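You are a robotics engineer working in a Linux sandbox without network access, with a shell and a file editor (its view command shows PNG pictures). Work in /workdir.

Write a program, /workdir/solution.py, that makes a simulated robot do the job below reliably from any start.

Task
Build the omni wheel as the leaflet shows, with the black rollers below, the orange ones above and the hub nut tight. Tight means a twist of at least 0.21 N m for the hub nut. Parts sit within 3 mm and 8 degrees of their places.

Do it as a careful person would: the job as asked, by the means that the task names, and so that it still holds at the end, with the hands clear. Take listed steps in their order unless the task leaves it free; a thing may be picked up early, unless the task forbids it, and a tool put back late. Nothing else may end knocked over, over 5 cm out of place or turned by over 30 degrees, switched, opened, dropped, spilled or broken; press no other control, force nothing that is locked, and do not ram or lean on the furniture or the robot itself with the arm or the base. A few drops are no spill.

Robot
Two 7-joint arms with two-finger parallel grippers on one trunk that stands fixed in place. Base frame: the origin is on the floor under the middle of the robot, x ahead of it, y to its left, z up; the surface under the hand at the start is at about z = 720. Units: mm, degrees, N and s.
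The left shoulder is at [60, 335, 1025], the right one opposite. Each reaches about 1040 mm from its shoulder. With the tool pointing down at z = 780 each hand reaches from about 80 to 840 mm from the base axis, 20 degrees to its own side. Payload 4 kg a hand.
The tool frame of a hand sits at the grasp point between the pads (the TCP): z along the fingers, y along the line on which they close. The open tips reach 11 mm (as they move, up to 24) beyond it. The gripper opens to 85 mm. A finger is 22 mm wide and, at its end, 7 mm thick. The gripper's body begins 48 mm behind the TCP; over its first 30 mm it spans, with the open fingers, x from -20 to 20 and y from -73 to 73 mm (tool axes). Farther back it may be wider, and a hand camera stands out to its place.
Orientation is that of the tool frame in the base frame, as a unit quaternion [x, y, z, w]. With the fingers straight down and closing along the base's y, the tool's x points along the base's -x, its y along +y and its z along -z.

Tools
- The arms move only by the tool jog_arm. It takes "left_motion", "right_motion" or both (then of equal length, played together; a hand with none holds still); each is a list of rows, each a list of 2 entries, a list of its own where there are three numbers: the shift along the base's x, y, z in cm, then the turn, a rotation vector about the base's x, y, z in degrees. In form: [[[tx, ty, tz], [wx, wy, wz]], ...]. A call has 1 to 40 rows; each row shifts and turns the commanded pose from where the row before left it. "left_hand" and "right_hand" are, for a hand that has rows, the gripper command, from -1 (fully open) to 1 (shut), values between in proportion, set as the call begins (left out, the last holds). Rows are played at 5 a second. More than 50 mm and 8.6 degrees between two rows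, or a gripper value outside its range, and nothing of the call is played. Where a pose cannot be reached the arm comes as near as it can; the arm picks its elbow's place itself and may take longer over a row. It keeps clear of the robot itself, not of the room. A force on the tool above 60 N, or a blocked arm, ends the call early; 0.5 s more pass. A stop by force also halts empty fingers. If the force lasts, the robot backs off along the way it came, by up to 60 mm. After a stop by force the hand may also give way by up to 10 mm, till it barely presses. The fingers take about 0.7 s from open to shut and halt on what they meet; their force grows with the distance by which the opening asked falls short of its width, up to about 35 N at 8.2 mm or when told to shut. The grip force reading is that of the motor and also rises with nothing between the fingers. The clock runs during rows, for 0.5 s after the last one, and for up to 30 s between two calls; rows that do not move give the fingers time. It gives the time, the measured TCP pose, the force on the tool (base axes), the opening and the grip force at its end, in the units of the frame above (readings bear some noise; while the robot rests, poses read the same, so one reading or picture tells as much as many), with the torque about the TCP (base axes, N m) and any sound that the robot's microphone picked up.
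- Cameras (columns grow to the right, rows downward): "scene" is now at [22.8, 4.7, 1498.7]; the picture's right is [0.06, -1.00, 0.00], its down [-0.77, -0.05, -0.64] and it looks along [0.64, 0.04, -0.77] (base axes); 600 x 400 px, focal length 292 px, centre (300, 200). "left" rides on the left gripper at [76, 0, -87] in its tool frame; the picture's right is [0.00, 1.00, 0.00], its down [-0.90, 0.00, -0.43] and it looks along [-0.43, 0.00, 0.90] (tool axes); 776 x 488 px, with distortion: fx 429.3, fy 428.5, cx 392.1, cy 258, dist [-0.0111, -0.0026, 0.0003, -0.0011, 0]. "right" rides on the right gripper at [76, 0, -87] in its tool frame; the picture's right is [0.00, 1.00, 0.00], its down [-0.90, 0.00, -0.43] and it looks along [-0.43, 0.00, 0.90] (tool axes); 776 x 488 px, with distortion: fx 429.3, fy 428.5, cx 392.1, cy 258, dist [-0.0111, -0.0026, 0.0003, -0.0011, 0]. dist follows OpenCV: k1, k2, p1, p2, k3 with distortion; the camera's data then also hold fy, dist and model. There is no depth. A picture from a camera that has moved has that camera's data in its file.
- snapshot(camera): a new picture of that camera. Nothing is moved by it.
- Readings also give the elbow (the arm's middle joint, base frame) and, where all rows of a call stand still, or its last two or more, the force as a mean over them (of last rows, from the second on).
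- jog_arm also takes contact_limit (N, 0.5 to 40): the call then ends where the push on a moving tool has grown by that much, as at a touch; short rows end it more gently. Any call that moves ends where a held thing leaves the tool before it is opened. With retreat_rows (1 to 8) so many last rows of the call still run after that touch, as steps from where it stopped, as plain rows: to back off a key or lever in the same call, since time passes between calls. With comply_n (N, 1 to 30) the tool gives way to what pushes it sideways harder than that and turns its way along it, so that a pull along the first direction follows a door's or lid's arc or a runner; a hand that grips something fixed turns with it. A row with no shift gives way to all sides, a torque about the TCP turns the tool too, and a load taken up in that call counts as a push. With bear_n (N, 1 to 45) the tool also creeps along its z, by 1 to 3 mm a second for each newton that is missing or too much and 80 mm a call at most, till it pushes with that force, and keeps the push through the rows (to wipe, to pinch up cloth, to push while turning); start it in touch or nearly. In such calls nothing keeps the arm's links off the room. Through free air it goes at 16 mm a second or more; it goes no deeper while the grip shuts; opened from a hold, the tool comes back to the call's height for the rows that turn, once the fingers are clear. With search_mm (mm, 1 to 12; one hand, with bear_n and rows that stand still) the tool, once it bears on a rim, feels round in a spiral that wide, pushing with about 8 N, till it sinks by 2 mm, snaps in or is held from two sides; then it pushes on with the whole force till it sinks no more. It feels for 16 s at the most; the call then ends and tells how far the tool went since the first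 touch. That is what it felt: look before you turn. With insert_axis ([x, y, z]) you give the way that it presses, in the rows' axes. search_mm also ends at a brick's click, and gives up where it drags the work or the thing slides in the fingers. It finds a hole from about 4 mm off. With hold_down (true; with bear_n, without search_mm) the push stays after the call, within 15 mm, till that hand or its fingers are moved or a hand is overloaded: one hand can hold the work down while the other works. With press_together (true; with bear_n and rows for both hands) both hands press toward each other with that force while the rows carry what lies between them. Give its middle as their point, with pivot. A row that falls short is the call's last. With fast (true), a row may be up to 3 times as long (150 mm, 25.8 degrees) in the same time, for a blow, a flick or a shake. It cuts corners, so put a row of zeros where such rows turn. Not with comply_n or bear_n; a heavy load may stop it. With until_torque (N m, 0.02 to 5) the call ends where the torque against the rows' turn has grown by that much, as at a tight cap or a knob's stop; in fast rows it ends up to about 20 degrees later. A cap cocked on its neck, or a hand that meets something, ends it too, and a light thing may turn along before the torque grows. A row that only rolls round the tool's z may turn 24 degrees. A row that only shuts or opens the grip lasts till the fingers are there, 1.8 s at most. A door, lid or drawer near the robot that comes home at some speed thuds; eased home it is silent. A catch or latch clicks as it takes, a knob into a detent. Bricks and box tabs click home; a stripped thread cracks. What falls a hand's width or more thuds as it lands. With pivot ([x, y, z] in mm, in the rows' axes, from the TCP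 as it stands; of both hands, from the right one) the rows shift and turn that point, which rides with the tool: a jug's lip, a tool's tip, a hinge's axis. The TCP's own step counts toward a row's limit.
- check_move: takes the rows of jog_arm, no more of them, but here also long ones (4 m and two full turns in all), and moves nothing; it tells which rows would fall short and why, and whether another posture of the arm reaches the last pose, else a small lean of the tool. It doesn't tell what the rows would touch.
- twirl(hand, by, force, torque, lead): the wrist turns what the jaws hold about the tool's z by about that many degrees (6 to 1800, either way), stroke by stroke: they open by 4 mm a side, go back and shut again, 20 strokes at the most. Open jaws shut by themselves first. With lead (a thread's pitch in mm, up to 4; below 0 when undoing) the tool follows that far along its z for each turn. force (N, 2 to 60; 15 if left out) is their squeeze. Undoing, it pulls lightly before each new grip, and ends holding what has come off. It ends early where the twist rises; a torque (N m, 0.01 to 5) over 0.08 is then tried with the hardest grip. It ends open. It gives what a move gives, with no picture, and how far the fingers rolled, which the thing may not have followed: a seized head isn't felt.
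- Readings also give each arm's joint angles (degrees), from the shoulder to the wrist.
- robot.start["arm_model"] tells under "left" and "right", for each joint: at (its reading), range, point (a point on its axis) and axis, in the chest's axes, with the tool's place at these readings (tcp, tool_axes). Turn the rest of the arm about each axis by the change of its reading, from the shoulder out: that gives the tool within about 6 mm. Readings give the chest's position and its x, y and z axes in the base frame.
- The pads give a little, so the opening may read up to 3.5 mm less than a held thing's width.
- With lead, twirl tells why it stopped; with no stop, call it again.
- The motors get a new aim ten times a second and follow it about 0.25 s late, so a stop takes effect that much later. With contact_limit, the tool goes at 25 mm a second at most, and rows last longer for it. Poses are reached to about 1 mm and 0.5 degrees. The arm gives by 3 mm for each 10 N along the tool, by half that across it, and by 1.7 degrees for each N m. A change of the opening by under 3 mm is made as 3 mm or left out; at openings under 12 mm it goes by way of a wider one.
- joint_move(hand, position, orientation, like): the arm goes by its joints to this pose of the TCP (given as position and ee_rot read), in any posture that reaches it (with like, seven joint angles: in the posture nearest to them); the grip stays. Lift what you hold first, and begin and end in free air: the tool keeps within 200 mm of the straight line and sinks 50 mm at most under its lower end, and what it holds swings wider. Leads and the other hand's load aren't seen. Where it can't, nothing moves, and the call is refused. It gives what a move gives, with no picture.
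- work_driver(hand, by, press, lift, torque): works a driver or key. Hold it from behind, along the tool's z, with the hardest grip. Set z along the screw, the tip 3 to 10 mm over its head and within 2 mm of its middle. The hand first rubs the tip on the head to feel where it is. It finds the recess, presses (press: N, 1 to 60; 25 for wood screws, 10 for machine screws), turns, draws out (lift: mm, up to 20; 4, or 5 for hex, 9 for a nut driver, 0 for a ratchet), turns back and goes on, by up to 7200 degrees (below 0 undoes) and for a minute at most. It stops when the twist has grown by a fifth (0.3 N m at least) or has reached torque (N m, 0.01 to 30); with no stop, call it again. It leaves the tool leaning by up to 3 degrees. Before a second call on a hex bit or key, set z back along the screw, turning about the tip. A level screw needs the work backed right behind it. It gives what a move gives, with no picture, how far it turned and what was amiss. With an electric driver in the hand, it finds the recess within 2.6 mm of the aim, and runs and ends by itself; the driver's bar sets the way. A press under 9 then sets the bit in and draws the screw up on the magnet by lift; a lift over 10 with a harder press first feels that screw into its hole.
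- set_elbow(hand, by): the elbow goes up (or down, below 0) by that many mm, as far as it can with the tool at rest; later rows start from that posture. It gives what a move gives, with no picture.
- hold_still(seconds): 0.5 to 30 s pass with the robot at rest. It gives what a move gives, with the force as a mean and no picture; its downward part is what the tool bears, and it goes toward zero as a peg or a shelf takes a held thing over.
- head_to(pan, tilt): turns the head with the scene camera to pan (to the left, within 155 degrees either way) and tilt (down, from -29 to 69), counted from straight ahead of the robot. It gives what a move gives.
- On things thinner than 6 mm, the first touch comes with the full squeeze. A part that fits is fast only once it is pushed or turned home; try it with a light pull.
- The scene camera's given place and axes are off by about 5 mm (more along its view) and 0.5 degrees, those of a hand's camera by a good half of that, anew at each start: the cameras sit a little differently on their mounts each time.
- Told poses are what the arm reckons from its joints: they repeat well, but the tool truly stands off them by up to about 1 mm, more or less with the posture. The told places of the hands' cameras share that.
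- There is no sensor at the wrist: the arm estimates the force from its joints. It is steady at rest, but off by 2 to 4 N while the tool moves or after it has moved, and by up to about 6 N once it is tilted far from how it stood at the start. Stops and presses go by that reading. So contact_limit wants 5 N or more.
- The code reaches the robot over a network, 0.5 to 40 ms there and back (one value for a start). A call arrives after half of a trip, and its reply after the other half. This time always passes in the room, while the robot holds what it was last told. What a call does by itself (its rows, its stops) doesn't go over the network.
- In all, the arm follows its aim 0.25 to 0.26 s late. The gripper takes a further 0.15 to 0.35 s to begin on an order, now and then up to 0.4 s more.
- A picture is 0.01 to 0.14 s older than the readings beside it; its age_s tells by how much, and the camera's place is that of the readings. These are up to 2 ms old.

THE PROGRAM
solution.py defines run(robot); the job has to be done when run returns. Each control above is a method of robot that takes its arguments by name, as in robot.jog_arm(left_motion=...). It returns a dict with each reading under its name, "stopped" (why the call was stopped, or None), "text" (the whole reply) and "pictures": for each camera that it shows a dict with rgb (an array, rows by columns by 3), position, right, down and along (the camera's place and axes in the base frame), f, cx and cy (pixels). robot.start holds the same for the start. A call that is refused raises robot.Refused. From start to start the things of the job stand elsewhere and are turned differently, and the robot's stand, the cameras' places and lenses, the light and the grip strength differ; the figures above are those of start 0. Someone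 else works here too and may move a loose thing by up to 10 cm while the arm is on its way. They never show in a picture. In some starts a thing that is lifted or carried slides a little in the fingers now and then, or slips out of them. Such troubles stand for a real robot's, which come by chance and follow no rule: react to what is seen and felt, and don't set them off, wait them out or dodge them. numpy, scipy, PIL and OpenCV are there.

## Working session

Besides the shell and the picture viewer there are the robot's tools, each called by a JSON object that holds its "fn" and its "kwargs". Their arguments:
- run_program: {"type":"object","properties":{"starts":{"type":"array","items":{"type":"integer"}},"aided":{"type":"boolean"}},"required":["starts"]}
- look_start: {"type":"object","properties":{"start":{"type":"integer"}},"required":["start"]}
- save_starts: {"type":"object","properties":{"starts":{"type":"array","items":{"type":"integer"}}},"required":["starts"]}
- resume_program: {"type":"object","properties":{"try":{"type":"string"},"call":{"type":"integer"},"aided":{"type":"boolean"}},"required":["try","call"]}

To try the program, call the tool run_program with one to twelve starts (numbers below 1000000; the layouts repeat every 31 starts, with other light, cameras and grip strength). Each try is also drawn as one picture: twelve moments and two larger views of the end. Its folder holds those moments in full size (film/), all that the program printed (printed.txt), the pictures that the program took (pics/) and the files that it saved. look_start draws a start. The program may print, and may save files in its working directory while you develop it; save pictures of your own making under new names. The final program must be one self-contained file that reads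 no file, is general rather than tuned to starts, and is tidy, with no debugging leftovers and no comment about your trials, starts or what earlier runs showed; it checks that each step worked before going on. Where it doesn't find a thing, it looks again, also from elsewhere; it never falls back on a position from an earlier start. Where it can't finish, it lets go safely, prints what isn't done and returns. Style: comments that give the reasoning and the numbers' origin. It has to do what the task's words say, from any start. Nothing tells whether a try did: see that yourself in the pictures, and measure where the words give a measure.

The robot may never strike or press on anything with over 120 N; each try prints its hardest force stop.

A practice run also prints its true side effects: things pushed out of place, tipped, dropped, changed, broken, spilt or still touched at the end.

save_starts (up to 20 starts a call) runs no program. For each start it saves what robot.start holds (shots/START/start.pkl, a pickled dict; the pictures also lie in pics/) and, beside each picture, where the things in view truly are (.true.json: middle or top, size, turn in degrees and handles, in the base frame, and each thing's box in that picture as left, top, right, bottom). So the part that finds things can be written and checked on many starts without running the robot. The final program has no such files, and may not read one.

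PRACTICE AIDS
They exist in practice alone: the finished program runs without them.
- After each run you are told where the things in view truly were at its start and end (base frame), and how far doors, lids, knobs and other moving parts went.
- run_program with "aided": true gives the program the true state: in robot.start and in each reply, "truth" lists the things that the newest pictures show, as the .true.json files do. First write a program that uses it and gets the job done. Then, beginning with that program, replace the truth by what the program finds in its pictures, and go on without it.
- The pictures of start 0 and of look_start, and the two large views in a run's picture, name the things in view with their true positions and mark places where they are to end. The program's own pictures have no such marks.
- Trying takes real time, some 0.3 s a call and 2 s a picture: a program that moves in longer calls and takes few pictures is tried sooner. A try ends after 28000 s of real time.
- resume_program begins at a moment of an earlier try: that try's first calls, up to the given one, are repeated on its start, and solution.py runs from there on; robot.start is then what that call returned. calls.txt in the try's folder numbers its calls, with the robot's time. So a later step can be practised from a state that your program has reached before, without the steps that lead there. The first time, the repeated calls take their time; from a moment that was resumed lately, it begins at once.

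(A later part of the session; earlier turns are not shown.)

```bash
cd /workdir && cat src/p0_head.py src/p4_arm.py
```

```text
"""Builds the omni wheel of the leaflet with two arms.

Units are mm, degrees, N and s; poses are 4 x 4 matrices in the base frame.
"""
from contextlib import suppress
from dataclasses import dataclass, replace
from functools import cached_property, lru_cache
from itertools import product

import cv2
import numpy as np
from scipy.optimize import linear_sum_assignment
from scipy.spatial.transform import Rotation



# ---------------------------------------------------------------- arms

class Trouble(Exception):
    """A step did not work out as it should; `place` is where a part may have gone astray."""

    def __init__(self, message, place=None):
        super().__init__(message)
        self.place = place


DOWN = turn("y", 180)                           # fingers down, the camera on the robot's side
UPPER_ARM, FOREARM, HAND = 421.0, 314.0, 309.6  # between the joints' axes, from the arm model
HULL = [(105, 25, -74), (105, -25, -74), (105, 0, -130), (0, 73, -48), (0, -73, -48), (-45, 0, -78)]
STILL = [[0, 0, 0], [0, 0, 0]]
PITCH = 1.25                                    # of the stud's thread (M8)


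def lean_and_yaw(tool):
    """Splits an orientation into the shortest lean from straight down, and a turn before that."""
    axis = np.cross([0, 0, -1], tool[:3, 2])
    lean = axis / max(norm(axis), 1e-9) * np.degrees(np.arcsin(min(norm(axis), 1)))
    return lean, azimuth((spin(-lean) @ tool[:3, :3] @ DOWN[:3, :3].T)[:, 0])


def row(step, rotation=(0, 0, 0)):
    return [[float(mm) / 10 for mm in step], [float(degrees) for degrees in rotation]]


def row_between(start, end):
    return row(end[:3, 3] - start[:3, 3], turn_between(start, end))


class Arm:
    def __init__(self, robot, readings, side):
        self.robot, self.readings, self.side = robot, readings, side
        self.outward = 1 if side == "left" else -1
        self.shoulder = np.array(readings["chest position"]) + [60, 335 * self.outward, 0]
        self.told_mount = self.mount = inv(self.tool) @ told_camera(readings["pictures"][side])
        self.home = {"position": self.read("position").tolist(), "orientation": self.read("ee_rot").tolist(),
                     "like": self.read("joint angles").tolist()}
        self.aim = self.tool  # the commanded pose, which rows start from; it is not told, so it is tracked
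        self.parked = False
        self.load = None      # the held part, with its frame relative to the tool
        self.limit = np.inf   # the x that the hand has to stay short of
        self.width = 480.0    # how far to its side the elbow may go
        self.shunned = []     # poses that it has failed to reach
        self.stalled = False  # a move has failed since it was last at home

    def read(self, name):
        return np.array(self.readings[f"{self.side}_{name}"], float)

    @property
    def tool(self):
        return pose(self.read("position"), Rotation.from_quat(self.read("ee_rot")).as_matrix())

    @property
    def opening(self):
        return float(self.read("opening"))

    @property
    def roll(self):
        """The last joint's angle; the two arms are mirror images."""
        return -self.outward * self.read("joint angles")[6]

    @property
    def elbow_room(self):
        return self.width - self.outward * self.read("elbow")[1]

    @property
    def astray(self):
        """Whether it may be in a posture that the model below does not cover, such as with the wrist bent back."""
        return self.stalled or self.read("joint angles")[5] * np.sign(self.home["like"][5]) < 0

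    def call(self, control, **arguments):
        try:
            reply = getattr(self.robot, control)(**arguments)
        except self.robot.Refused as refusal:
            raise Trouble(f"{control} was refused: {refusal}") from refusal
        self.readings.update(reply)
        trace(self, control, arguments, reply)  # DEBUG
        return reply

    def view(self, picture):
        # The camera's axes are told with more digits than the tool's quaternion.
        tool = pose(self.read("position"), (told_camera(picture) @ inv(self.told_mount))[:3, :3])
        return View(picture, tool, self.mount, self.opening)

    def look(self):
        return self.view(self.call("snapshot", camera=self.side)["pictures"][self.side])

    # ------------------------------------------------------------ planning

    def span(self, tool):
        """Length and direction of the line from shoulder to wrist, and the direction straight up from it."""
        line = tool[:3, 3] - HAND * tool[:3, 2] - self.shoulder
        along = line / norm(line)
        above = np.array([0, 0, 1]) - along * along[2]
        return norm(line), along, above / norm(above)

    def posture(self, tool, swivel=15.0):
        """The wrist's distance from the shoulder and its twist, bend and roll at a tool pose.

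        `swivel` is the angle by which the elbow is swung outward from its highest place.
        """
        reach, along, above = self.span(tool)
        above = spin(-self.outward * swivel * along) @ above
        slope = np.arccos(np.clip((FOREARM ** 2 + reach ** 2 - UPPER_ARM ** 2) / (2 * FOREARM * reach), -1, 1))
        forearm = along * np.cos(slope) - above * np.sin(slope)
        under = -along * np.sin(slope) - above * np.cos(slope)
        twist = azimuth([tool[:3, 2] @ under, tool[:3, 2] @ np.cross(forearm, under)])
        bend = np.degrees(np.arccos(np.clip(forearm @ tool[:3, 2], -1, 1)))
        return reach, twist, bend, azimuth(forearm @ tool[:3, :2])

    def strain(self, tool):
        """0 for an easy pose, about 1 for each limit that it comes close to.

        The limits: a straight arm (735 mm), a straight or folded wrist (0, 117), the roll's
        ends (175), the other arm's side and the leaflet.
        """
        across = -min(self.outward * tool[1, 3], self.outward * (tool[1, 3] - HAND * tool[1, 2]))
        beyond = apply(tool, HULL)[:, 0].max() - self.limit
        strains = []
        for swivel in (0, 35):
            reach, twist, bend, roll = self.posture(tool, swivel)
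            excess = [(reach - 660) / 50, (reach - 715) / 5, (40 - bend) / 35, (bend - 95) / 12,
                      (abs(twist) - 70) / 70, (abs(roll) - 140) / 25, (across - 100) / 150, (beyond + 15) / 8]
            strains.append((np.maximum(excess, 0) ** 2).sum())
        return max(strains) + sum(4 * np.exp(-(norm(tool[:3, 3] - failed[:3, 3]) / 80) ** 2
                                             - (norm(turn_between(tool, failed)) / 20) ** 2)
                                  for failed in self.shunned)

    def way(self, start, end, pace, via=(), point=np.zeros(3)):
        """Tool poses, a row apart, that take a point of the tool straight or through the places `via`.

        Meanwhile the hand turns evenly, round the side that its roll joint allows.
        """
        (lean, yaw), (last_lean, last_yaw) = lean_and_yaw(start), lean_and_yaw(end)
        roll = self.posture(end)[3] - self.roll - wrap(self.posture(start)[3] - self.roll)
        by = roll + wrap(last_yaw - yaw - roll)
        if abs(wrap(by)) < 15:  # no full circle for a small correction
            by = wrap(by)
        places = np.array([apply(start, point), *via, apply(end, point)])
        lengths = np.r_[0, np.cumsum(norm(np.diff(places, axis=0), axis=1))]
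        count = int(np.ceil(max(lengths[-1] / pace, (abs(by) + norm(last_lean - lean)) / 8, 1)))
        return [pose([np.interp(t * lengths[-1], lengths, values) for values in places.T],
                     spin(lean + t * (last_lean - lean))) @ turn("z", yaw + t * by) @ DOWN @ shift(*-point)
                for t in np.arange(1, count + 1) / count]

    def straight(self, stops, pace):
        return [step for start, end in zip(stops, stops[1:]) for step in self.way(start, end, pace)]

    # ------------------------------------------------------------ moving

    def jog(self, rows, opening=None, **options):
        """Plays the rows; returns why they were stopped, or None."""
        if opening is not None:
            options[f"{self.side}_hand"] = float(np.clip(1 - (opening + 0.3) / 42.5, -1, 1))
        self.parked = False
        stopped = None
        while rows and not stopped:
            some, rows = rows[:40], rows[40:]
            stopped = self.call("jog_arm", **{f"{self.side}_motion": some}, **options)["stopped"]
            for step, rotation in some:
                self.aim = pose(self.aim[:3, 3] + 10 * np.array(step), spin(rotation) @ self.aim[:3, :3])
        if stopped and "row's line" in stopped and not np.any([step[:2] for step, _ in some]):
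            self.aim[2, 3] = self.tool[2, 3]
        elif stopped:
            self.aim = self.tool
        # The pads give by 3.5 mm at the most.
        if self.load and (self.opening < self.load.kind.width - 6 or "left the tool" in (stopped or "")):
            lost, self.load = self.load, None
            raise Trouble(f"the {lost.kind.name} slipped out of the fingers", apply(self.tool, lost.place))
        return stopped

    def heed_reading(self):
        """In free air the readings scatter round the commanded pose, so they keep its track true."""
        error, angle = self.tool[:3, 3] - self.aim[:3, 3], turn_between(self.aim, self.tool)
        gain = 0.25 if norm(error) < 2 else 1
        self.aim = pose(self.aim[:3, 3] + gain * error, spin(gain * angle) @ self.aim[:3, :3])

    def tend_elbow(self):
        """The arm shares every turn of the hand with its elbow, which then stays where it has swung to."""
        _, along, above = self.span(self.tool)
        elbow = self.read("elbow") - self.shoulder
        swivel = azimuth([elbow @ above, -self.outward * elbow @ np.cross(along, above)])
        if self.elbow_room < 70 or not -20 < swivel < 45:
            self.call("set_elbow", hand=self.side, by=200)

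    def follow(self, way, opening=None):
        """Goes along a way through free air, in legs that are too short for the elbow to swing out too far."""
        while way:
            rows = [row_between(start, end) for start, end in zip([self.aim, *way], way)]
            # The elbow moves by up to 0.6 of the hand's level way, and by 2 mm for each degree.
            swings = np.cumsum([6 * norm(step[:2]) + 2 * norm(rotation) for step, rotation in rows])
            if swings[-1] > 50:
                self.tend_elbow()
            count = max(np.searchsorted(swings, max(self.elbow_room, 50)), 1)
            *rows, last = rows[:count]
            easing = [(np.array(last) * share).tolist() for share in (0.65, 0.35, 0, 0)]
            stopped = self.jog(rows + easing, opening)
            self.heed_reading()
            end, goal, way, opening = way[count - 1], way[-1], way[count:], None
            if stopped or norm(self.tool[:3, 3] - end[:3, 3]) > 6 or norm(turn_between(self.tool, end)) > 3:
                self.shunned.append(goal)
                self.aim, self.stalled = self.tool, True
                raise Trouble(f"the {self.side} arm does not reach {np.round(goal[:3, 3])} ({stopped or 'too far'})",
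                              self.tool[:3, 3])

    def move(self, *stops, opening=None, pace=35.0):
        self.follow(self.straight([self.aim, *stops], pace), opening)

    def go_home(self):
        """Takes up the posture of the start again."""
        self.call("joint_move", hand=self.side, **self.home)
        self.aim, self.stalled, self.parked = self.tool, False, False

    def line_up(self, target, tolerance=0.3):
        """Brings the TCP within the tolerance of the vertical through the target.

        The joints go in steps of about 0.1 degrees, which leaves the TCP up to 0.7 mm off, and
        small shifts do not help. A slight rocking of the hand makes the steps fall differently.
        """
        self.move(target, pace=6)
        for attempt in range(16):
            if norm(self.tool[:2, 3] - target[:2, 3]) < tolerance * (1 + attempt / 12):
                break
            rocked = pose(target[:3, 3], spin([*turned((0.15, 0), 137.5 * attempt), 0]) @ target[:3, :3])
            self.jog([row_between(self.aim, rocked), STILL])
            self.heed_reading()

    def feel(self, way, pace, limit=7, wiggle=0):
        """Shifts the hand in rows of `pace` mm until it touches; returns where it was meant to end."""
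        end, count = self.aim[:3, 3] + way, max(1, int(np.ceil(norm(way) / pace)))
        yaws = np.diff(wiggle * np.sin(np.arange(count + 1) * np.pi / 2))
        self.jog([row(np.array(way) / count, (0, 0, yaw)) for yaw in yaws], contact_limit=limit)
        return end

    def lower(self, floor, pace=1.2, **options):
        """Goes straight down until the TCP is at that height or touches; returns how far it fell short."""
        self.feel([0, 0, floor - self.aim[2, 3]], pace, **options)
        return self.tool[2, 3] - floor

    def release(self, spare):
        self.load = None
        self.jog([STILL], opening=self.opening + 1 + spare)  # 1: the pads spring back

    def twirl(self, by, torque):
        """Turns a nut, down for `by` above 0; tells whether the twist rose to the torque."""
        self.load = None
        stopped = self.call("twirl", hand=self.side, by=by, force=15, torque=torque,
                            lead=float(np.copysign(PITCH, by)))["stopped"]
        self.aim = self.tool
        return "torque asked" in (stopped or "")
```

```bash
cd /workdir && cat src/p6_job.py
```

```text
# ---------------------------------------------------------------- the job

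SPARE = 9.0    # the fingers come down this much wider than a part
LOW = 45.0     # a part carried this far over the mat clears all that lies there, and can't fall far
CLEAR = 88.0   # fingertips or a part this far over the mat pass the stud
AWKWARD = 3.0  # a grasp that costs more is at the arm's very limits or has no room
# N m. The twist is only estimated from the joints, so even the least that counts lies over the 0.21
# of the task; the pads slip on the nut at 0.3 to 0.5, as strong as the gripper is.
TWIST, LEAST_TWIST = 0.38, 0.25
# The hand's pitches for building a part in, the best first. They let the camera see both the part
# and its place, and keep the fingers clear of the posts; the nut has to be turned, so it needs 0.
PITCHES = {BLACK_ROLLER: (33,), ORANGE_ROLLER: (33,), MIDDLE_PLATE: (-8, -14, -20, 0),
           COVER_PLATE: (-8, -14, -20, 0), THRUST_COLLAR: (25, 33, 15), HUB_NUT: (0,)}


@dataclass(frozen=True, eq=False)
class Grip:
    tool: np.ndarray  # its pose in the part's frame
    width: float


@dataclass(frozen=True, eq=False)
class Plan:
    cost: float
    arm: Arm
    thing: Thing
    grip: Grip
    goal: np.ndarray = None  # the part's frame on the wheel
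    slot: int = None


def cheapest(plans):
    return min(plans, key=lambda plan: plan.cost)


def grasp(kind, pitch, side=0):
    """The grip that closes along a part's y, turned by `side` about its z.

    A pitch above 0 leans the hand away from its camera. The lower round corner of the pads
    (radius 5.5) is put on the part's middle, so that they bear on as much of its height as can be.
    """
    width = ROLLER_LENGTH if kind in ROLLERS and side % 180 else kind.width
    corner = 5.5 * np.clip(pitch / 15, -1, 1)
    height = kind.grip + 5.5 + (5.5 - abs(corner)) * abs(np.sin(np.radians(pitch)))
    return Grip(turn("z", side) @ shift(z=height) @ turn("y", pitch) @ DOWN @ shift(corner, 0, 5.5 - tip_reach(width)),
                width)


def sides(kind):
    """The turns at which a part can be gripped; on the middle plate the fingers go in front of the gaps."""
    return range(30, 360, 60) if kind is MIDDLE_PLATE else range(0, 360, 90 if kind in ROLLERS else 20)


def round_circle(start, end, radius, sense):
    """Corners of the shortest way between two points that passes a circle round the origin in that sense."""
    first, last = (np.degrees(np.arccos(min(radius / norm(point), 1))) for point in (start, end))
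    sweep = sense * (azimuth(end) - azimuth(start)) % 360 - first - last
    return [turned((radius, 0), azimuth(start) + sense * (first + angle)) for angle in np.arange(0, sweep, 15)]


class Job:
    def __init__(self, robot):
        readings = dict(robot.start)
        self.robot = robot
        self.arms = [Arm(robot, readings, side) for side in ("left", "right")]
        self.bench, self.wheel = Bench(), None
        self.doubts = []  # places where a part may have gone astray
        self.stuck = 0    # rounds since the last part went in
        self.random = np.random.default_rng(0)

    def jitter(self):
        """A random cost that makes repeated attempts differ."""
        return self.random.uniform(0, 0.15 * min(self.stuck, 6))

    # ------------------------------------------------------------ moving

    def raised(self, tool, height=CLEAR):
        return up(max(self.bench.level + height + 28 - tool[2, 3], 0), tool)  # 28: the leaning fingertips

    def withdraw(self, arm, height=CLEAR):
        arm.move(self.raised(arm.aim, height), pace=20)

    def park(self, arm):
        """Ahead of its own shoulder, out of the other arm's way, with no more of a turn than is needed."""
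        if not arm.parked:
            spots = [shift(330, 450 * arm.outward, self.bench.level + 200) @ turn("z", yaw * arm.outward) @ DOWN
                     for yaw in range(90, 271, 30)]
            arm.move(self.raised(arm.aim), min(spots, key=lambda spot: abs(arm.posture(spot)[3] - arm.roll)))
            arm.parked = True

    def other(self, arm):
        return self.arms[arm is self.arms[0]]

    def unwind(self, arm):
        """Takes an arm back to the posture of the start, from high enough for its swing."""
        with suppress(Trouble):  # from such a posture, a move need not end exactly
            self.withdraw(arm, 200)
        if arm.tool[2, 3] > self.bench.level + 200:
            with suppress(Trouble):  # if it can't now, it is tried again in the next round
                self.park(self.other(arm))
                arm.go_home()

    def travel(self, arm, target, opening):
        """Takes an empty hand up, across and down."""
        self.park(self.other(arm))
        arm.move(self.raised(arm.aim), self.raised(target), target, opening=opening)

    def carry(self, arm, target):
        """Takes the held part low over the mat and round the wheel, where a slip does no harm.

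        It goes over the wheel only where it comes from there, or the arm can't get round.
        """
        load, axis, pace = arm.load, self.wheel.frame[:2, 3], 25
        radius = RIM + load.kind.radius + 6

        def at(height, tool):
            return up(self.bench.level + height + load.kind.rest - apply(tool, load.place)[2], tool)

        def above(height, tool):
            return max(at(height, tool), tool, key=lambda frame: frame[2, 3])

        ways = [(1, arm.straight([arm.aim, above(CLEAR, arm.aim), above(CLEAR, target), target], pace))]
        start, end = (apply(tool, load.place)[:2] - axis for tool in (arm.aim, target))
        if norm(start) > radius:
            outward = end if norm(end) > 20 else start
            outside = outward / norm(outward) * max(radius, norm(end))
            first, entry = at(LOW, arm.aim), shift(*(outside - end)) @ target
            for sense in (1, -1):
                via = [(*(axis + corner), apply(first, load.place)[2])
                       for corner in round_circle(start, outside, radius, sense)]
                ways.append((0, arm.straight([arm.aim, first], pace)
                             + arm.way(first, at(LOW, entry), pace, via, load.place)
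                             + arm.straight([at(LOW, entry), above(LOW, entry), above(LOW, target), target], pace)))
        costs = [cost + max(map(arm.strain, way)) + len(way) / 200 for cost, way in ways]
        log("carry", np.array(costs))  # DEBUG
        arm.follow(ways[np.argmin(costs)][1])

    # ------------------------------------------------------------ looking

    def look_at(self, target, distance, arms=None, slant=0, unlike=None):
        """A view of a place from that distance and slant, in which it shows above the fingers."""
        options = []
        for arm in arms or self.arms:
            for yaw, pitch in product(range(0, 360, 30), (-15, -5, 10, 25)):
                tool = turn("z", yaw) @ turn("y", pitch) @ DOWN
                camera = tool @ arm.mount
                tool = shift(*(target - apply(camera, [0, -0.12 * distance, distance]))) @ tool
                cost = ((np.degrees(np.arccos(-camera[2, 2])) - slant) / 20) ** 2 + arm.strain(tool)
                cost += 0.3 * arm.parked + norm(turn_between(arm.tool, tool)) / 300 + self.jitter()
                if unlike:
                    cost += 8 * max(0.8 - norm(camera[:3, 2] - unlike.frame[:3, 2]), 0) ** 2  # 0.8: 47 degrees apart
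                options.append((cost, arm, tool))
        _, arm, tool = min(options, key=lambda option: option[0])
        self.travel(arm, tool, opening=85)
        return arm.look()

    def look_twice(self, place):
        first = self.look_at(place, 260, slant=30)
        return [first, self.look_at(place, 260, slant=30, unlike=first)]

    def take_mat(self, views):
        self.bench.mat = outline_of_mat(views, self.bench.level)
        for arm in self.arms:
            arm.limit = self.bench.mat[:, 0].max() + 50  # the leaflet stands 55 mm behind the mat
            arm.width = (arm.outward * self.bench.mat[:, 1]).max() + 270  # a wall may stand at the table's end

    def prepare(self):
        """Finds the mat, the hand cameras' true places and the kit."""
        pictures = self.robot.start["pictures"]
        scene = pictures["scene"]
        if self.stuck:
            for arm in self.arms:
                self.park(arm)
            self.arms[0].call("head_to", pan=(0, 30, -30)[(self.stuck - 1) % 3], tilt=50)
            scene = self.arms[0].call("snapshot", camera="scene")["pictures"]["scene"]
        self.take_mat([View(scene)])
        views = []
        for arm in self.arms:
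            view = self.look_at(self.bench.middle + [0, 130 * arm.outward, 0], 380, [arm])
            mount, share = find_mount([pictures[arm.side], view.picture], arm.opening, arm.told_mount)
            log("mount", (mount - arm.told_mount)[:3, 3], share)  # DEBUG
            if share < 0.7:
                raise Trouble(f"the {arm.side} camera does not show the pads")
            arm.mount, view.frame = mount, view.tool @ mount
            views.append(view)
        self.take_mat(views)
        self.bench.notice(views, (*PITCHES, BASE_PLATE))
        if not self.bench.all_of(BASE_PLATE):
            raise Trouble("the spindle plate is not to be seen")
        wheel = Wheel(surest(self.bench.all_of(BASE_PLATE)).frame)
        wheel.measure(self.look_at(apply(wheel.frame, [0, 0, 10]), 230), spread=(5, 5, 5, 0.3, 0.3, 5))
        self.wheel, self.bench.level = wheel, wheel.frame[2, 3]
        self.bench.loose = [thing for thing in self.bench.loose if thing.kind is not BASE_PLATE]
        self.bench.cradles = [thing.place for thing in self.bench.loose if thing.kind in ROLLERS]
        log("loose", len(self.bench.loose), "mat", self.bench.mat.min(0), self.bench.mat.max(0))  # DEBUG

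    def missing(self):
        """Whether fewer of the parts that come next are known than are needed."""
        return len(self.bench.all_of(self.wheel.next_kind)) < max(len(self.wheel.empty_slots), 1)

    def examine(self, views, place):
        """Looks for a next part that does not lie flat."""
        kind = self.wheel.next_kind
        known = self.wheel.bodies + [body for thing in self.bench.loose for body in thing.bodies]
        built = [Thing(part.kind, self.wheel.frame @ part.frame) for part in
                 (Thing(BASE_PLATE, np.eye(4)), *self.wheel.stack, *self.wheel.rollers.values())]
        alike = [body for thing in built + self.bench.loose for body in thing.bodies
                 if (thing.kind.colour, thing.kind.shades) == (kind.colour, kind.shades)]
        floor = self.bench.level if self.bench.inside(place) > 0 else TABLE
        thing = locate(views, kind, np.array([*place[:2], floor]), known, alike)
        log("located", kind.name, six(thing.frame), thing.share)  # DEBUG
        for view in views: show(view, [thing.bodies], "located", known)  # DEBUG
        if thing.share > FOUND:
            self.bench.add(thing)

    def search(self, spots):
        for spot in spots:
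            if self.missing():
                view = self.look_at(np.array([*spot[:2], self.bench.level]), 350)
                hints = self.bench.notice([view], PITCHES, self.wheel)
                for place in [hint.place for hint in hints if hint.kind is self.wheel.next_kind][:2]:
                    if self.missing():
                        self.examine(self.look_twice(place), place)

    def take_stock(self):
        """Finds out from two sides what is on the wheel and what lies by it."""
        wheel, kind = self.wheel, self.wheel.next_kind
        views = self.look_twice(apply(wheel.frame, [0, 0, 30]))
        wheel.register(views, least=0.3)  # a part that is not known yet may hide much of it
        if kind in ROLLERS:
            wheel.check_slots(views)
        self.bench.notice(views, PITCHES, wheel)
        for thing in self.in_the_way():  # one view may mistake something on the wheel for a part behind it
            self.bench.forget(thing)
            if (seen := refit(views, thing, wheel.bodies)).share > FOUND:
                self.bench.add(seen)
        if kind not in ROLLERS and self.missing():
            thing = wheel.on_shaft(views, kind, np.arange(SEATS[kind], STUD_TOP + 2, 4), range(0, kind.period or 1, 10))
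            if kind is not HUB_NUT and wheel.take_on(thing):
                return
            if thing.share > FOUND:
                self.bench.add(thing)
        elif kind not in ROLLERS and not self.in_the_way():
            wheel.check_slots(views)
        if self.missing():
            self.examine(views, wheel.frame[:3, 3])

    def find_next(self):
        """Sees to it that the parts that come next are known."""
        halves, corners = [(0, 130, 0), (0, -130, 0)], list(product((-100, 100), (230, -230), (0,)))
        self.search(self.bench.middle + np.array(halves))
        if self.missing():
            self.take_stock()
        self.search(self.bench.middle + np.array(corners))
        if not self.bench.all_of(self.wheel.next_kind):
            raise Trouble(f"no {self.wheel.next_kind.name} is to be seen")

    def measure_held(self, arm, view):
        """The held part's pose; it may have slid along the pads or swung between them."""
        kind, expected, closing = arm.load.kind, view.tool @ arm.load.frame, view.tool[:3, 1]
        axes = Rotation.align_vectors([closing, [0, 0, 1]], np.eye(3)[1:], [np.inf, 1])[0].as_matrix()
        swings = (0,) if kind in RINGS else (0, -5, 5)  # a ring's outline tells too little of its lean
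        yaws = np.arange(-7.5, 8, 2.5) if kind.period == 60 else (0,)
        trials = [pose(expected[:3, 3], spin(swing * closing) @ spin([0, 0, yaw]) @ expected[:3, :3])
                  for swing, yaw in product(swings, yaws)]
        found = search(view, kind.parts, trials, (grid(4, 0, 4, step=0.5) + [0, 0, 3]) @ view.tool[:3, :3].T)
        spread = ((4, 0.3, 2, 0.01, 3, 0.5) if kind in ROLLERS else
                  (4, 0.3, 2, 0.5, 0.3 if kind in RINGS else 3, 5 if kind.period else 0.01))
        held = surest(Thing(kind, *fit([view], kind.parts, guess, spread, expected=expected, axes=axes))
                      for guess in (expected, found))
        log("held", six(inv(expected) @ held.frame), held.share)  # DEBUG
        if held.share < 0.45:
            show(view, [held.bodies], "badhold")  # DEBUG
            raise Trouble(f"the {kind.name} does not sit in the fingers as it should")
        arm.load = Thing(kind, inv(view.tool) @ held.frame)
        return held

    def aim_at(self, arm, goal):
        """The tool pose that brings the held part to a frame on the wheel, from one picture of both.

        Errors of the camera's place then cancel, and so does the wheel's seeming lean.
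        """
        view = arm.look()
        held = self.measure_held(arm, view)
        seen = self.wheel.measure(view, held.bodies)
        show(view, [held.bodies, placed(self.wheel.parts, seen)], "hover", held.bodies + self.wheel.screens)  # DEBUG
< truncated lines 289-304 >
...ans)

    def pick(self, plan):
        arm, thing, grip, kind = plan.arm, plan.thing, plan.grip, plan.thing.kind
        log("pick", kind.name, arm.side, round(plan.cost, 2), six(thing.frame), plan.slot)  # DEBUG
        if self.bench.crowding(thing.frame @ grip.tool, grip.width + SPARE / 2, self.wheel, thing) > 4:
            raise Trouble(f"the fingers have no room at the {kind.name}", thing.place)
        self.travel(arm, thing.frame @ up(30, grip.tool), opening=grip.width + SPARE)
        view = arm.look()
        seen = recognise(view, kind, thing.place, self.wheel.bodies)
        if seen.share < FOUND + 0.1 or tilt(thing.frame) > 3:
            seen = surest([seen, refit([view], thing, self.wheel.bodies)])
        log("seen", six(seen.frame), seen.share)  # DEBUG
        show(view, [seen.bodies], "pick", self.wheel.bodies)  # DEBUG
        self.bench.forget(thing)
        if seen.share < FOUND:
            raise Trouble(f"the {kind.name} is no longer where it was", thing.place)
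        frame = seen.turned_like(thing.frame)
        if norm(seen.place - thing.place) > 8 or norm(turn_between(thing.frame, frame)) > 10:
            self.bench.add(seen)
            raise Trouble(f"the {kind.name} lies otherwise than it did")
        arm.move(frame @ up(20, grip.tool))
        end = arm.feel(-20 * frame[:3, 2], pace=2.5)
        if norm(arm.tool[:3, 3] - end) > 3.5:
            raise Trouble(f"the fingers met something on the way to the {kind.name}", thing.place)
        arm.jog([STILL], opening=0)
        log("gripped", arm.opening, six(inv(frame @ grip.tool) @ arm.tool))  # DEBUG
        if not -3.5 < arm.opening - grip.width < 2:
            arm.jog([STILL], opening=max(arm.opening, grip.width) + SPARE)
            raise Trouble(f"the fingers missed the {kind.name}", thing.place)
        held = inv(arm.tool) @ frame
        held[1, 3] = 0  # the pads centre it
        arm.load = Thing(kind, held)

    def put_down(self, arm):
        """Sets the held part on a free place of the mat, not far, and well within reach."""
        def remoteness(place):
            return max(place[0] - 620, 0) / 100 + norm(place[:2] - arm.aim[:2, 3]) / 300

        load, options = arm.load, []
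        for place in sorted(self.bench.free_places(load.kind, self.wheel), key=remoteness)[:24:2]:
            for by in range(-180, 180, 45):
                frame = shift(*place) @ turn("z", azimuth((arm.aim @ load.frame)[:, 0]) + by)
                tool = frame @ inv(load.frame)
                cost = arm.strain(tool) + self.bench.crowding(tool, arm.opening + SPARE, self.wheel)
                options.append((cost + remoteness(place) + abs(by) / 400, frame, tool))
        cost, frame, tool = min(options, key=lambda option: option[0])
        log("put down", cost, six(frame))  # DEBUG
        self.carry(arm, up(10, tool))
        arm.lower(tool[2, 3] - 0.5)
        arm.release(6)
        self.bench.add(Thing(load.kind, frame))
        self.withdraw(arm)

    def fetch(self, plan):
        """Picks up a part; one that lies awkwardly is only moved to a better place, and False returned."""
        needed = self.pick_plan(plan.arm, plan.thing, plan.grip).cost
        if needed > AWKWARD and (other := self.easiest_pick(plan.thing)).cost < needed - 1:
            self.pick(other)
            self.put_down(other.arm)
            return False
        self.pick(plan)
        return True

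    def in_the_way(self):
        return [thing for thing in self.bench.loose
                if self.wheel.distance(thing.place) < FREE + thing.kind.radius and not self.on_stud(thing)]

    def on_stud(self, thing):
        return thing.kind is self.wheel.next_kind is HUB_NUT and self.wheel.distance(thing.place) < 3

    # ------------------------------------------------------------ rollers

    def over_block(self, angle):
        """Two of the lower slots have a block of the jig right where the outer finger comes down."""
        return angle % 180 == 90

    def plan_roller(self, kind):
        """Matches the rollers to the empty slots so that all can be reached; returns the next move."""
        wheel, rollers, pitch = self.wheel, self.bench.all_of(kind), PITCHES[kind][0]
        picks = {(arm, thing): cheapest(self.pick_plan(arm, thing, grasp(kind, pitch, side)) for side in (0, 180))
                 for arm, thing in product(self.arms, rollers)}

        def plan(pick, angle, side):
            # The hand leans outward, so that the inner finger passes the shaft; over a block it
            # leans less and holds the roller higher up, so that the outer finger can come low enough.
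            lean, higher = (4, 0) if wheel.stack else (7, 1.3) if self.over_block(angle) else (9, 0)
            goal = wheel.slot(angle) @ turn("x", lean) @ turn("z", side)
            grip = replace(pick.grip, tool=up(higher, pick.grip.tool))
            cost = pick.cost + 0.2 * pick.arm.parked + pick.arm.strain(up(LOW, wheel.frame @ goal @ grip.tool))
            return Plan(cost, pick.arm, pick.thing, grip, goal, angle)

        table = [[cheapest(plan(picks[arm, thing], angle, side) for arm in self.arms for side in (0, 180))
                  for thing in rollers] for angle in wheel.empty_slots]
        rows, columns = linear_sum_assignment([[min(plan.cost, 20) for plan in plans] for plans in table])
        return min((table[i][j] for i, j in zip(rows, columns)),
                   key=lambda plan: (plan.cost > AWKWARD, plan.arm.parked, plan.cost))

    def fit_roller(self, kind):
        plan, wheel = self.plan_roller(kind), self.wheel
        if not self.fetch(plan):
            return
        arm, count = plan.arm, wheel.count
        # The pins are led into the slots as far as the fingers can go; they drop the last 3 mm.
        depth = 0.2 if self.over_block(plan.slot) else 1.0
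        self.carry(arm, up(16, wheel.frame @ plan.goal @ plan.grip.tool))
        for _ in range(4):
            target = self.aim_at(arm, plan.goal)
            arm.line_up(up(9.5, target))
            short = arm.lower(target[2, 3] - depth)
            log("lowered", short, arm.tool[:3, 3] - target[:3, 3], arm.read("wrist_force"))  # DEBUG
            if short < 1.7:
                break
            arm.move(up(16, target), pace=10)
        else:
            raise Trouble(f"the {kind.name} does not go into its slot", wheel.frame[:3, 3])
        arm.release(4)
        self.withdraw(arm)
        view = self.look_at(apply(wheel.frame, plan.goal[:3, 3] * [0.3, 0.3, 1]), 215, [arm], slant=33)
        wheel.register([view])
        wheel.check_slots([view])
        show(view, [placed(roller.bodies, wheel.frame) for roller in wheel.rollers.values()], "slots", wheel.bodies)  # DEBUG
        if wheel.count != count + 1:
            raise Trouble(f"the {kind.name}s are not all seen in their slots", wheel.frame[:3, 3])

    # ------------------------------------------------------------ parts on the shaft

    def plan_stacking(self, kind):
        """The grip, and which of the hexagon's six turns, that suit an arm at both ends of the way."""
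        thing, plans = self.bench.all_of(kind)[0], []
        for arm, pitch, side in product(self.arms, PITCHES[kind], sides(kind)):
            pick = self.pick_plan(arm, thing, grasp(kind, pitch, side))
            roll = arm.posture(thing.frame @ pick.grip.tool)[3]
            for yaw in range(0, 360, 60):
                tool = up(CLEAR, self.wheel.frame @ turn("z", yaw) @ pick.grip.tool)
                cost = arm.strain(tool) + abs(arm.posture(tool)[3] - roll) / 500 + 0.1 * PITCHES[kind].index(pitch)
                plans.append(replace(pick, cost=pick.cost + cost, goal=turn("z", yaw)))
        return cheapest(plans)

    def fit_plate(self, kind):
        """Threads a plate or the collar over the stud and onto the hexagon, and leads it down to its seat."""
        plan, wheel = self.plan_stacking(kind), self.wheel
        if not self.fetch(plan):
            return
        arm, goal, stud = plan.arm, up(SHAFT_TOP, plan.goal), STUD_TOP - SHAFT_TOP
        self.carry(arm, up(stud + 10, wheel.frame @ goal @ plan.grip.tool))
        target = self.aim_at(arm, goal)
        arm.move(up(stud + 4, target))
        if arm.lower(target[2, 3] + 2, pace=2.5) > 2.5:
            raise Trouble(f"the {kind.name} does not pass the stud", wheel.frame[:3, 3])
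        for _ in range(6):
            target = self.aim_at(arm, goal)
            arm.line_up(up(1.5, target))
            short = arm.lower(target[2, 3] - 5, pace=0.7)
            log("entered", short, arm.tool[:3, 3] - target[:3, 3], arm.read("wrist_force"))  # DEBUG
            if short < 2:
                break
            arm.move(up(2, target), pace=5)
        else:
            raise Trouble(f"the {kind.name} does not go onto the hexagon", wheel.frame[:3, 3])
        floor = target[2, 3] - SHAFT_TOP + SEATS[kind] - 0.7  # a light touch, as the arm gives
        # A plate's feet pass the rollers' ends closely; one that has caught slips off when it is wiggled.
        if arm.lower(floor, pace=2) > 2.2 and arm.lower(floor, pace=0.3, limit=12, wiggle=1.2) > 2.2:
            raise Trouble(f"the {kind.name} does not go down to its seat", wheel.frame[:3, 3])
        log("lowered", arm.tool[2, 3] - floor, arm.read("wrist_force"))  # DEBUG
        arm.release(6)
        self.withdraw(arm)
        seat = wheel.frame @ shift(z=SEATS[kind])
        view = self.look_at(seat[:3, 3], 215, [arm], slant=40)
        wheel.register([view], placed(kind.parts, seat))
        if not wheel.take_on(wheel.on_shaft([view], kind, [SEATS[kind]])):
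            raise Trouble(f"the {kind.name} is not seen on its seat", wheel.frame[:3, 3])

    def fit_nut(self, kind):
        plan = self.plan_stacking(kind)
        arm, goal = plan.arm, up(STUD_TOP, plan.goal)
        if self.on_stud(plan.thing):
            self.travel(arm, plan.thing.frame @ plan.grip.tool, opening=kind.width + 2 * SPARE)
            self.bench.forget(plan.thing)
        elif self.fetch(plan):
            self.carry(arm, up(10, self.wheel.frame @ goal @ plan.grip.tool))
            arm.move(up(3, self.aim_at(arm, goal)), pace=5)
            target = self.aim_at(arm, goal)
            arm.line_up(up(1.5, target), 0.2)
            # It sinks 2 mm onto the stud's tip, and the arm gives as much before it stops.
            short = arm.lower(target[2, 3] - 6, pace=0.7, limit=5)
            log("nut on", short, arm.tool[:3, 3] - target[:3, 3], arm.read("wrist_force"))  # DEBUG
            checkpoint(self)  # DEBUG
        else:
            return
        self.tighten(arm)

    def tighten(self, arm):
        """Runs the nut down two turns at a time, until the twist has been there twice with no gap left."""
        wheel, seat, grip = self.wheel, SEATS[HUB_NUT], grasp(HUB_NUT, 0)
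        gap, torque, stops = STUD_TOP - seat, TWIST, 0
        for _ in range(12):
            risen = arm.twirl(min(720, 200 + 360 * max(gap, 0) / PITCH), torque)
            stops += risen
            if gap < 1.5 and not risen:  # more turns than the thread had left: weak fingers have slipped
                torque = max(torque - 0.05, LEAST_TWIST)
            view = arm.look()
            wheel.measure(view, placed(HUB_NUT.parts, wheel.frame @ shift(z=seat + gap / 2)))
            nut = wheel.on_shaft([view], HUB_NUT, np.arange(seat, STUD_TOP, 3))
            gap = wheel.gap(nut)
            log("twirl", risen, "gap", gap)  # DEBUG
            if nut.share < 0.45:
                raise Trouble("the hub nut is not seen on the stud", wheel.frame[:3, 3])
            if stops >= 2 and wheel.take_on(nut):
                return self.withdraw(arm)
            # Twirling lets the hand wander and lean a little.
            arm.move(shift(*nut.place) @ turn("z", lean_and_yaw(arm.aim)[1]) @ grip.tool, pace=5)
            if stops >= 2 and gap > 1.5:
                arm.twirl(-1440, 0.45)
                if arm.opening < HUB_NUT.width + 3:
                    arm.load = Thing(HUB_NUT, inv(grip.tool))
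                raise Trouble("the hub nut binds before it is down", wheel.frame[:3, 3])
        raise Trouble("the hub nut does not get tight", wheel.frame[:3, 3])

    # ------------------------------------------------------------ the whole

    def put_right(self):
        """After trouble, frees the hands and looks at what it has left behind."""
        for arm in self.arms:
            if arm.load:
                self.put_down(arm)
        for arm in self.arms:
            if arm.astray:
                self.unwind(arm)
        if self.wheel:
            if any(self.wheel.distance(place) < 110 for place in self.doubts):
                self.take_stock()
            if not self.done:
                self.search(self.doubts[::-1])
        self.doubts = []

    def step(self):
        self.put_right()
        if not self.wheel:
            self.prepare()
        if self.done:
            return
        self.find_next()
        if things := self.in_the_way():
            plan = cheapest(map(self.easiest_pick, things))
            self.pick(plan)
            self.doubts.append(self.wheel.frame[:3, 3])  # it may have disturbed or hidden something
            self.put_down(plan.arm)
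        else:
            kind = self.wheel.next_kind
            (self.fit_roller if kind in ROLLERS else self.fit_nut if kind is HUB_NUT else self.fit_plate)(kind)

    @property
    def done(self):
        return self.wheel is not None and self.wheel.next_kind is None

    def work(self):
        most = 0
        while not self.done and self.stuck < 14:
            checkpoint(self)  # DEBUG
            try:
                self.step()
            except Trouble as trouble:
                print(f"Trying again: {trouble}.")
                log("TROUBLE", trouble)  # DEBUG
                if trouble.place is not None:
                    self.doubts.append(trouble.place)
            count = self.wheel.count if self.wheel else 0
            self.stuck, most = (0, count) if count > most else (self.stuck + 1, most)

    def let_go(self):
        """Leaves both hands empty and away from the work."""
        for arm in self.arms:
            with suppress(Trouble):
                if arm.load:
                    self.put_down(arm)
            with suppress(Trouble):
                if arm.load:  # it did not get to a free place: set the part on what is below
                    arm.lower(self.bench.level)
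                    arm.release(6)
                self.park(arm)

    def report(self):
        if self.done:
            return "The wheel is built and its hub nut is tight."
        if not self.wheel:
            return "Not done: the kit was not found, so nothing is built."
        return f"Not done: {self.wheel.count} of 16 parts are in; next would be the {self.wheel.next_kind.name}."


def run(robot):
    job = Job(robot)
    try:
        job.work()
    finally:
        job.let_go()
        print(job.report())
```

```bash
cd /workdir && sed -n 283,308p src/p6_job.py; cat src/p5_world.py
```

```text
        Errors of the camera's place then cancel, and so does the wheel's seeming lean.
        """
        view = arm.look()
        held = self.measure_held(arm, view)
        seen = self.wheel.measure(view, held.bodies)
        show(view, [held.bodies, placed(self.wheel.parts, seen)], "hover", held.bodies + self.wheel.screens)  # DEBUG
        return pose(apply(seen, goal[:3, 3]), (self.wheel.frame @ goal)[:3, :3]) @ inv(arm.load.frame)

    # ------------------------------------------------------------ picking up and putting down

    def pick_plan(self, arm, thing, grip):
        tool = thing.frame @ grip.tool
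        cost = arm.strain(up(LOW, tool)) + self.bench.crowding(tool, grip.width + SPARE, self.wheel, thing)
        return Plan(cost + self.jitter(), arm, thing, grip)

    def easiest_pick(self, thing):
        """For merely moving a part, the hand may lean more and take a roller by its pins."""
        pitches = (0, -15, 15, -25, 25) if thing.kind in PLATES else (25, 33, 15, 0, 50)
        plans = [(self.pick_plan(arm, thing, grasp(thing.kind, pitch, side)), pitches.index(pitch))
                 for arm, pitch, side in product(self.arms, pitches, sides(thing.kind))]
        return cheapest(replace(plan, cost=plan.cost + 0.1 * rank + 0.3 * (plan.grip.width != thing.kind.width))
                        for plan, rank in plans)

    def pick(self, plan):
        arm, thing, grip, kind = plan.arm, plan.thing, plan.grip, plan.thing.kind
        log("pick", kind.name, arm.side, round(plan.cost, 2), six(thing.frame), plan.slot)  # DEBUG


# ---------------------------------------------------------------- what stands where

TABLE = 720.0  # as the task gives it
BOARD = 20.0   # the board under the mat, as a first guess of the mat's height
SEATED = 3.6   # a seated roller's axle lies this far below the posts' tops
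FREE = 72.0    # the fingers need the mat free out to this radius round the wheel's axis
# The leaflet's order on the shaft, and the heights at which the undersides come to rest.
SEATS = {MIDDLE_PLATE: 15.0, COVER_PLATE: 40.0, THRUST_COLLAR: 56.0, HUB_NUT: 65.0}


class Wheel:
    """The spindle plate in its jig and what has been built on it, with frames relative to it."""

    def __init__(self, frame):
        self.frame = frame
        self.stack = []    # the parts on the shaft
        self.rollers = {}  # by the angle of their slot

    @property
    def open_slots(self):
        """The slots that no plate covers yet; the upper ones lie between the lower ones."""
        return (range(30, 360, 60), range(0, 360, 60), (), (), ())[len(self.stack)]

    @property
    def empty_slots(self):
        return [angle for angle in self.open_slots if angle not in self.rollers]

    @property
    def next_kind(self):
        return (ROLLERS if self.empty_slots else (*SEATS, None))[len(self.stack)]

    @property
    def count(self):
        return len(self.stack) + len(self.rollers)

    @property
    def parts(self):
        """What is firm enough to tell the wheel's pose; the rollers have play."""
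        return alone(BASE) + [body for part in self.stack for body in part.bodies]

    @property
    def screens(self):
        return [(JIG, self.frame)] + placed([body for roller in self.rollers.values() for body in roller.bodies],
                                            self.frame)

    @property
    def bodies(self):
        return placed(self.parts, self.frame) + self.screens

    def distance(self, place):
        return norm(place[:2] - self.frame[:2, 3])

    def slot(self, angle):
        """A roller's pose with its axle level with the posts' tops, x along the rim, y inward."""
        plate, top = (self.stack[0].frame, MIDDLE_HEIGHT) if self.stack else (np.eye(4), BASE_HEIGHT)
        return plate @ turn("z", angle) @ shift(SLOT_RADIUS, 0, top) @ turn("z", 90)

    def measure(self, view, screens=(), spread=(3, 3, 1, 0.3, 0.3, 3), least=0.45):
        """Its pose as this view has it, slight lean included; it has a millimetre of play in the jig."""
        screens = self.screens + list(screens)
        frame = search(view, self.parts, [self.frame], grid(4, 4, 0, step=0.5), screens)
        frame, share = fit([view], self.parts, frame, spread, screens)
        log("wheel", six(frame), share)  # DEBUG
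        if share < least:
            raise Trouble("the wheel does not look as it should", self.frame[:3, 3])
        self.frame = upright(frame)
        return frame

    def register(self, views, screens=(), least=0.45):
        """Corrects the views' cameras so that they all agree on the wheel's pose."""
        for view, frame in [(view, self.measure(view, screens, least=least)) for view in views]:
            view.frame = self.frame @ inv(frame) @ view.frame

    def check_slots(self, views):
        """Finds out which open slots hold a roller that has dropped in on both pins."""
        for angle in self.open_slots:
            seated = Thing(ROLLERS[len(self.stack)], up(-SEATED, self.slot(angle)))
            self.rollers.pop(angle, None)
            expected = self.frame @ seated.frame
            # One view can't tell height: there a roller that is not down seems to lie 2 mm aside.
            spread = (2, 2, 0.3 if len(views) == 1 else 2, 0.01, 2, 3)
            seen = fit_part(views, seated.kind, expected, spread, self.bodies, axes=expected[:3, :3])
            off = inv(expected) @ seen.frame
            if seen.share > 0.2: log("   slot", angle, six(off), seen.share, FILLS[-1])  # DEBUG
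            if seen.share > 0.45 and (abs(off[:3, 3]) < (1.4, 1.8, 1.5)).all() and norm(turn_between(expected, seen.frame)) < 5:
                self.rollers[angle] = seated

    def on_shaft(self, views, kind, heights, yaws=(0,)):
        """Fits a part that hangs on the shaft or the stud at about one of these heights."""
        trials = [self.frame @ shift(z=height) @ turn("z", yaw) for height in heights for yaw in yaws]
        frame = search(views[0], kind.parts, trials, grid(0, 0, 2, step=0.5), self.bodies)
        spread = (0.3, 0.3, 2, 1, 1, 3 if kind.period else 0.01)
        thing = fit_part(views, kind, frame, spread, self.bodies)
        log("   shaft", kind.name, six(inv(self.frame) @ thing.frame), thing.share, FILLS[-1])  # DEBUG
        show(views[0], [thing.bodies], "shaft", self.bodies)  # DEBUG
        return thing

    def gap(self, thing):
        """How far a part on the shaft is above its seat."""
        return thing.place[2] - self.frame[2, 3] - SEATS[thing.kind]

    def take_on(self, thing):
        """Counts a part as built in if it is seen down on its seat."""
        if thing.share > FOUND and abs(self.gap(thing)) < 1.5 and tilt(thing.frame) < 2.5:
            yaw = wrap(azimuth((inv(self.frame) @ thing.frame)[:, 0]), 60)
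            self.stack.append(Thing(thing.kind, shift(z=SEATS[thing.kind]) @ turn("z", yaw)))
            return True
        return False


def outline_of_mat(views, level):
    points = [np.empty((0, 2))]
    for view in views:
        green = cv2.morphologyEx((norm(view.colours[..., :2], axis=2) < 0.15).astype(np.uint8),
                                 cv2.MORPH_OPEN, np.ones((3, 3)))
        outlines = cv2.findContours(green, cv2.RETR_EXTERNAL, cv2.CHAIN_APPROX_SIMPLE)[0]
        if outlines:
            points.append(view.on_level(max(outlines, key=cv2.contourArea), level)[:, :2])
    box = cv2.minAreaRect(np.vstack(points).astype(np.float32))
    if not 200 < min(box[1]) < 450:  # it is 300 by 600
        raise Trouble("the mat is not to be seen")
    return cv2.boxPoints(box)


class Bench:
    """The mat and the parts that lie about."""

    def __init__(self):
        self.mat, self.level = None, TABLE + BOARD  # its corners and its height
        self.loose = []
        self.cradles = []  # the places of the low blocks in which the rollers are laid out

    @property
    def middle(self):
        return np.array([*self.mat.mean(0), self.level])

    def inside(self, place):
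        """How far a place lies within the mat's edge."""
        return cv2.pointPolygonTest(self.mat, (float(place[0]), float(place[1])), True)

    def all_of(self, kind):
        return [thing for thing in self.loose if thing.kind is kind]

    def forget(self, thing):
        self.loose = [other for other in self.loose if not other.overlaps(thing)]

    def add(self, thing):
        self.forget(thing)
        self.loose.insert(0, thing)

    def patches(self, view, kinds, wheel):
        """Where a view has the colour of a part that would lie flat on the mat."""
        covered = view.silhouette(wheel.bodies if wheel else [])
        found = [(kind, place) for kind in kinds for place in patches(view, kind, self.level, covered)
                 if self.inside(place) > -5]
        if wheel:  # a part that went astray may have rolled off onto the table
            found += [(wheel.next_kind, place) for place in patches(view, wheel.next_kind, TABLE, covered)
                      if self.inside(place) < 0 and place[0] < self.mat[:, 0].max() + 30]
        return [Thing(kind, shift(*place)) for kind, place in found if not wheel or wheel.distance(place) > RIM]

    def notice(self, views, kinds, wheel=None):
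        """Takes note of the parts that lie flat in the views, and of those that are gone.

        Returns the patches of colour that nothing explains.
        """
        screens, hints, found, kept = wheel.bodies if wheel else [], [], [], []
        for view in views:
            seen = self.patches(view, kinds, wheel)
            for thing in self.loose:
                in_sight = view.shows(thing.place + np.c_[ring(thing.kind.radius, 8), np.zeros(8)], screens).all()
                if in_sight and not any(patch.kind is thing.kind and patch.overlaps(thing) for patch in seen):
                    self.forget(thing)
            hints += seen
            found += [recognise(view, patch.kind, patch.place, screens) for patch in seen]
        for thing in sorted(found, key=lambda thing: -thing.share):
            if thing.share > FOUND + 0.05 and not any(map(thing.overlaps, kept)):
                kept.append(thing)
                self.add(thing)
        for view in views: show(view, [thing.bodies for thing in kept], "notice")  # DEBUG
        return [patch for patch in hints if not any(map(patch.overlaps, self.loose))]

    def crowding(self, tool, opening, wheel, but=None):
        """0 where the hand has room at a grasp, 1 where it comes within 2 mm of something."""
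        bodies = wheel.bodies + [body for thing in self.loose if thing is not but for body in thing.bodies]
        points = [apply(frame, shape.points[::3]) for shape, frame in bodies]
        if but and but.place[2] < self.level - 5:  # down on the table, the board's edge is in the way too
            corners = np.c_[self.mat, [self.level] * 4]
            points += [np.linspace(corner, corners[i - 1], 200) for i, corner in enumerate(corners)]
        points = apply(inv(tool), np.vstack(points))
        points = points[norm(points, axis=1) < 170]
        if not len(points):
            return 0.0
        fingers, drawn = finger_shape(round(opening))
        room = min(fingers.distance(apply(inv(drawn), points)).min(), PALM.distance(points).min() / 3)
        return max(2 - room / 2, 0) ** 2

    def free_places(self, kind, wheel):
        """Places on the mat where a part would have 12 mm of room all round, or else the roomiest."""
        places = np.array([place for place in self.middle + grid(300, 300, 0, step=15) + [0, 0, kind.rest]
                           if self.inside(place) > kind.radius + 8])
        taken = ([(thing.place, thing.kind.radius) for thing in self.loose] + [(wheel.frame[:3, 3], FREE)]
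                 + [(place, ROLLER_LENGTH / 2) for place in self.cradles])
        room = np.min([norm((places - place)[:, :2], axis=1) - radius for place, radius in taken], 0)
        return places[room > min(kind.radius + 12, room.max() - 3)]
```

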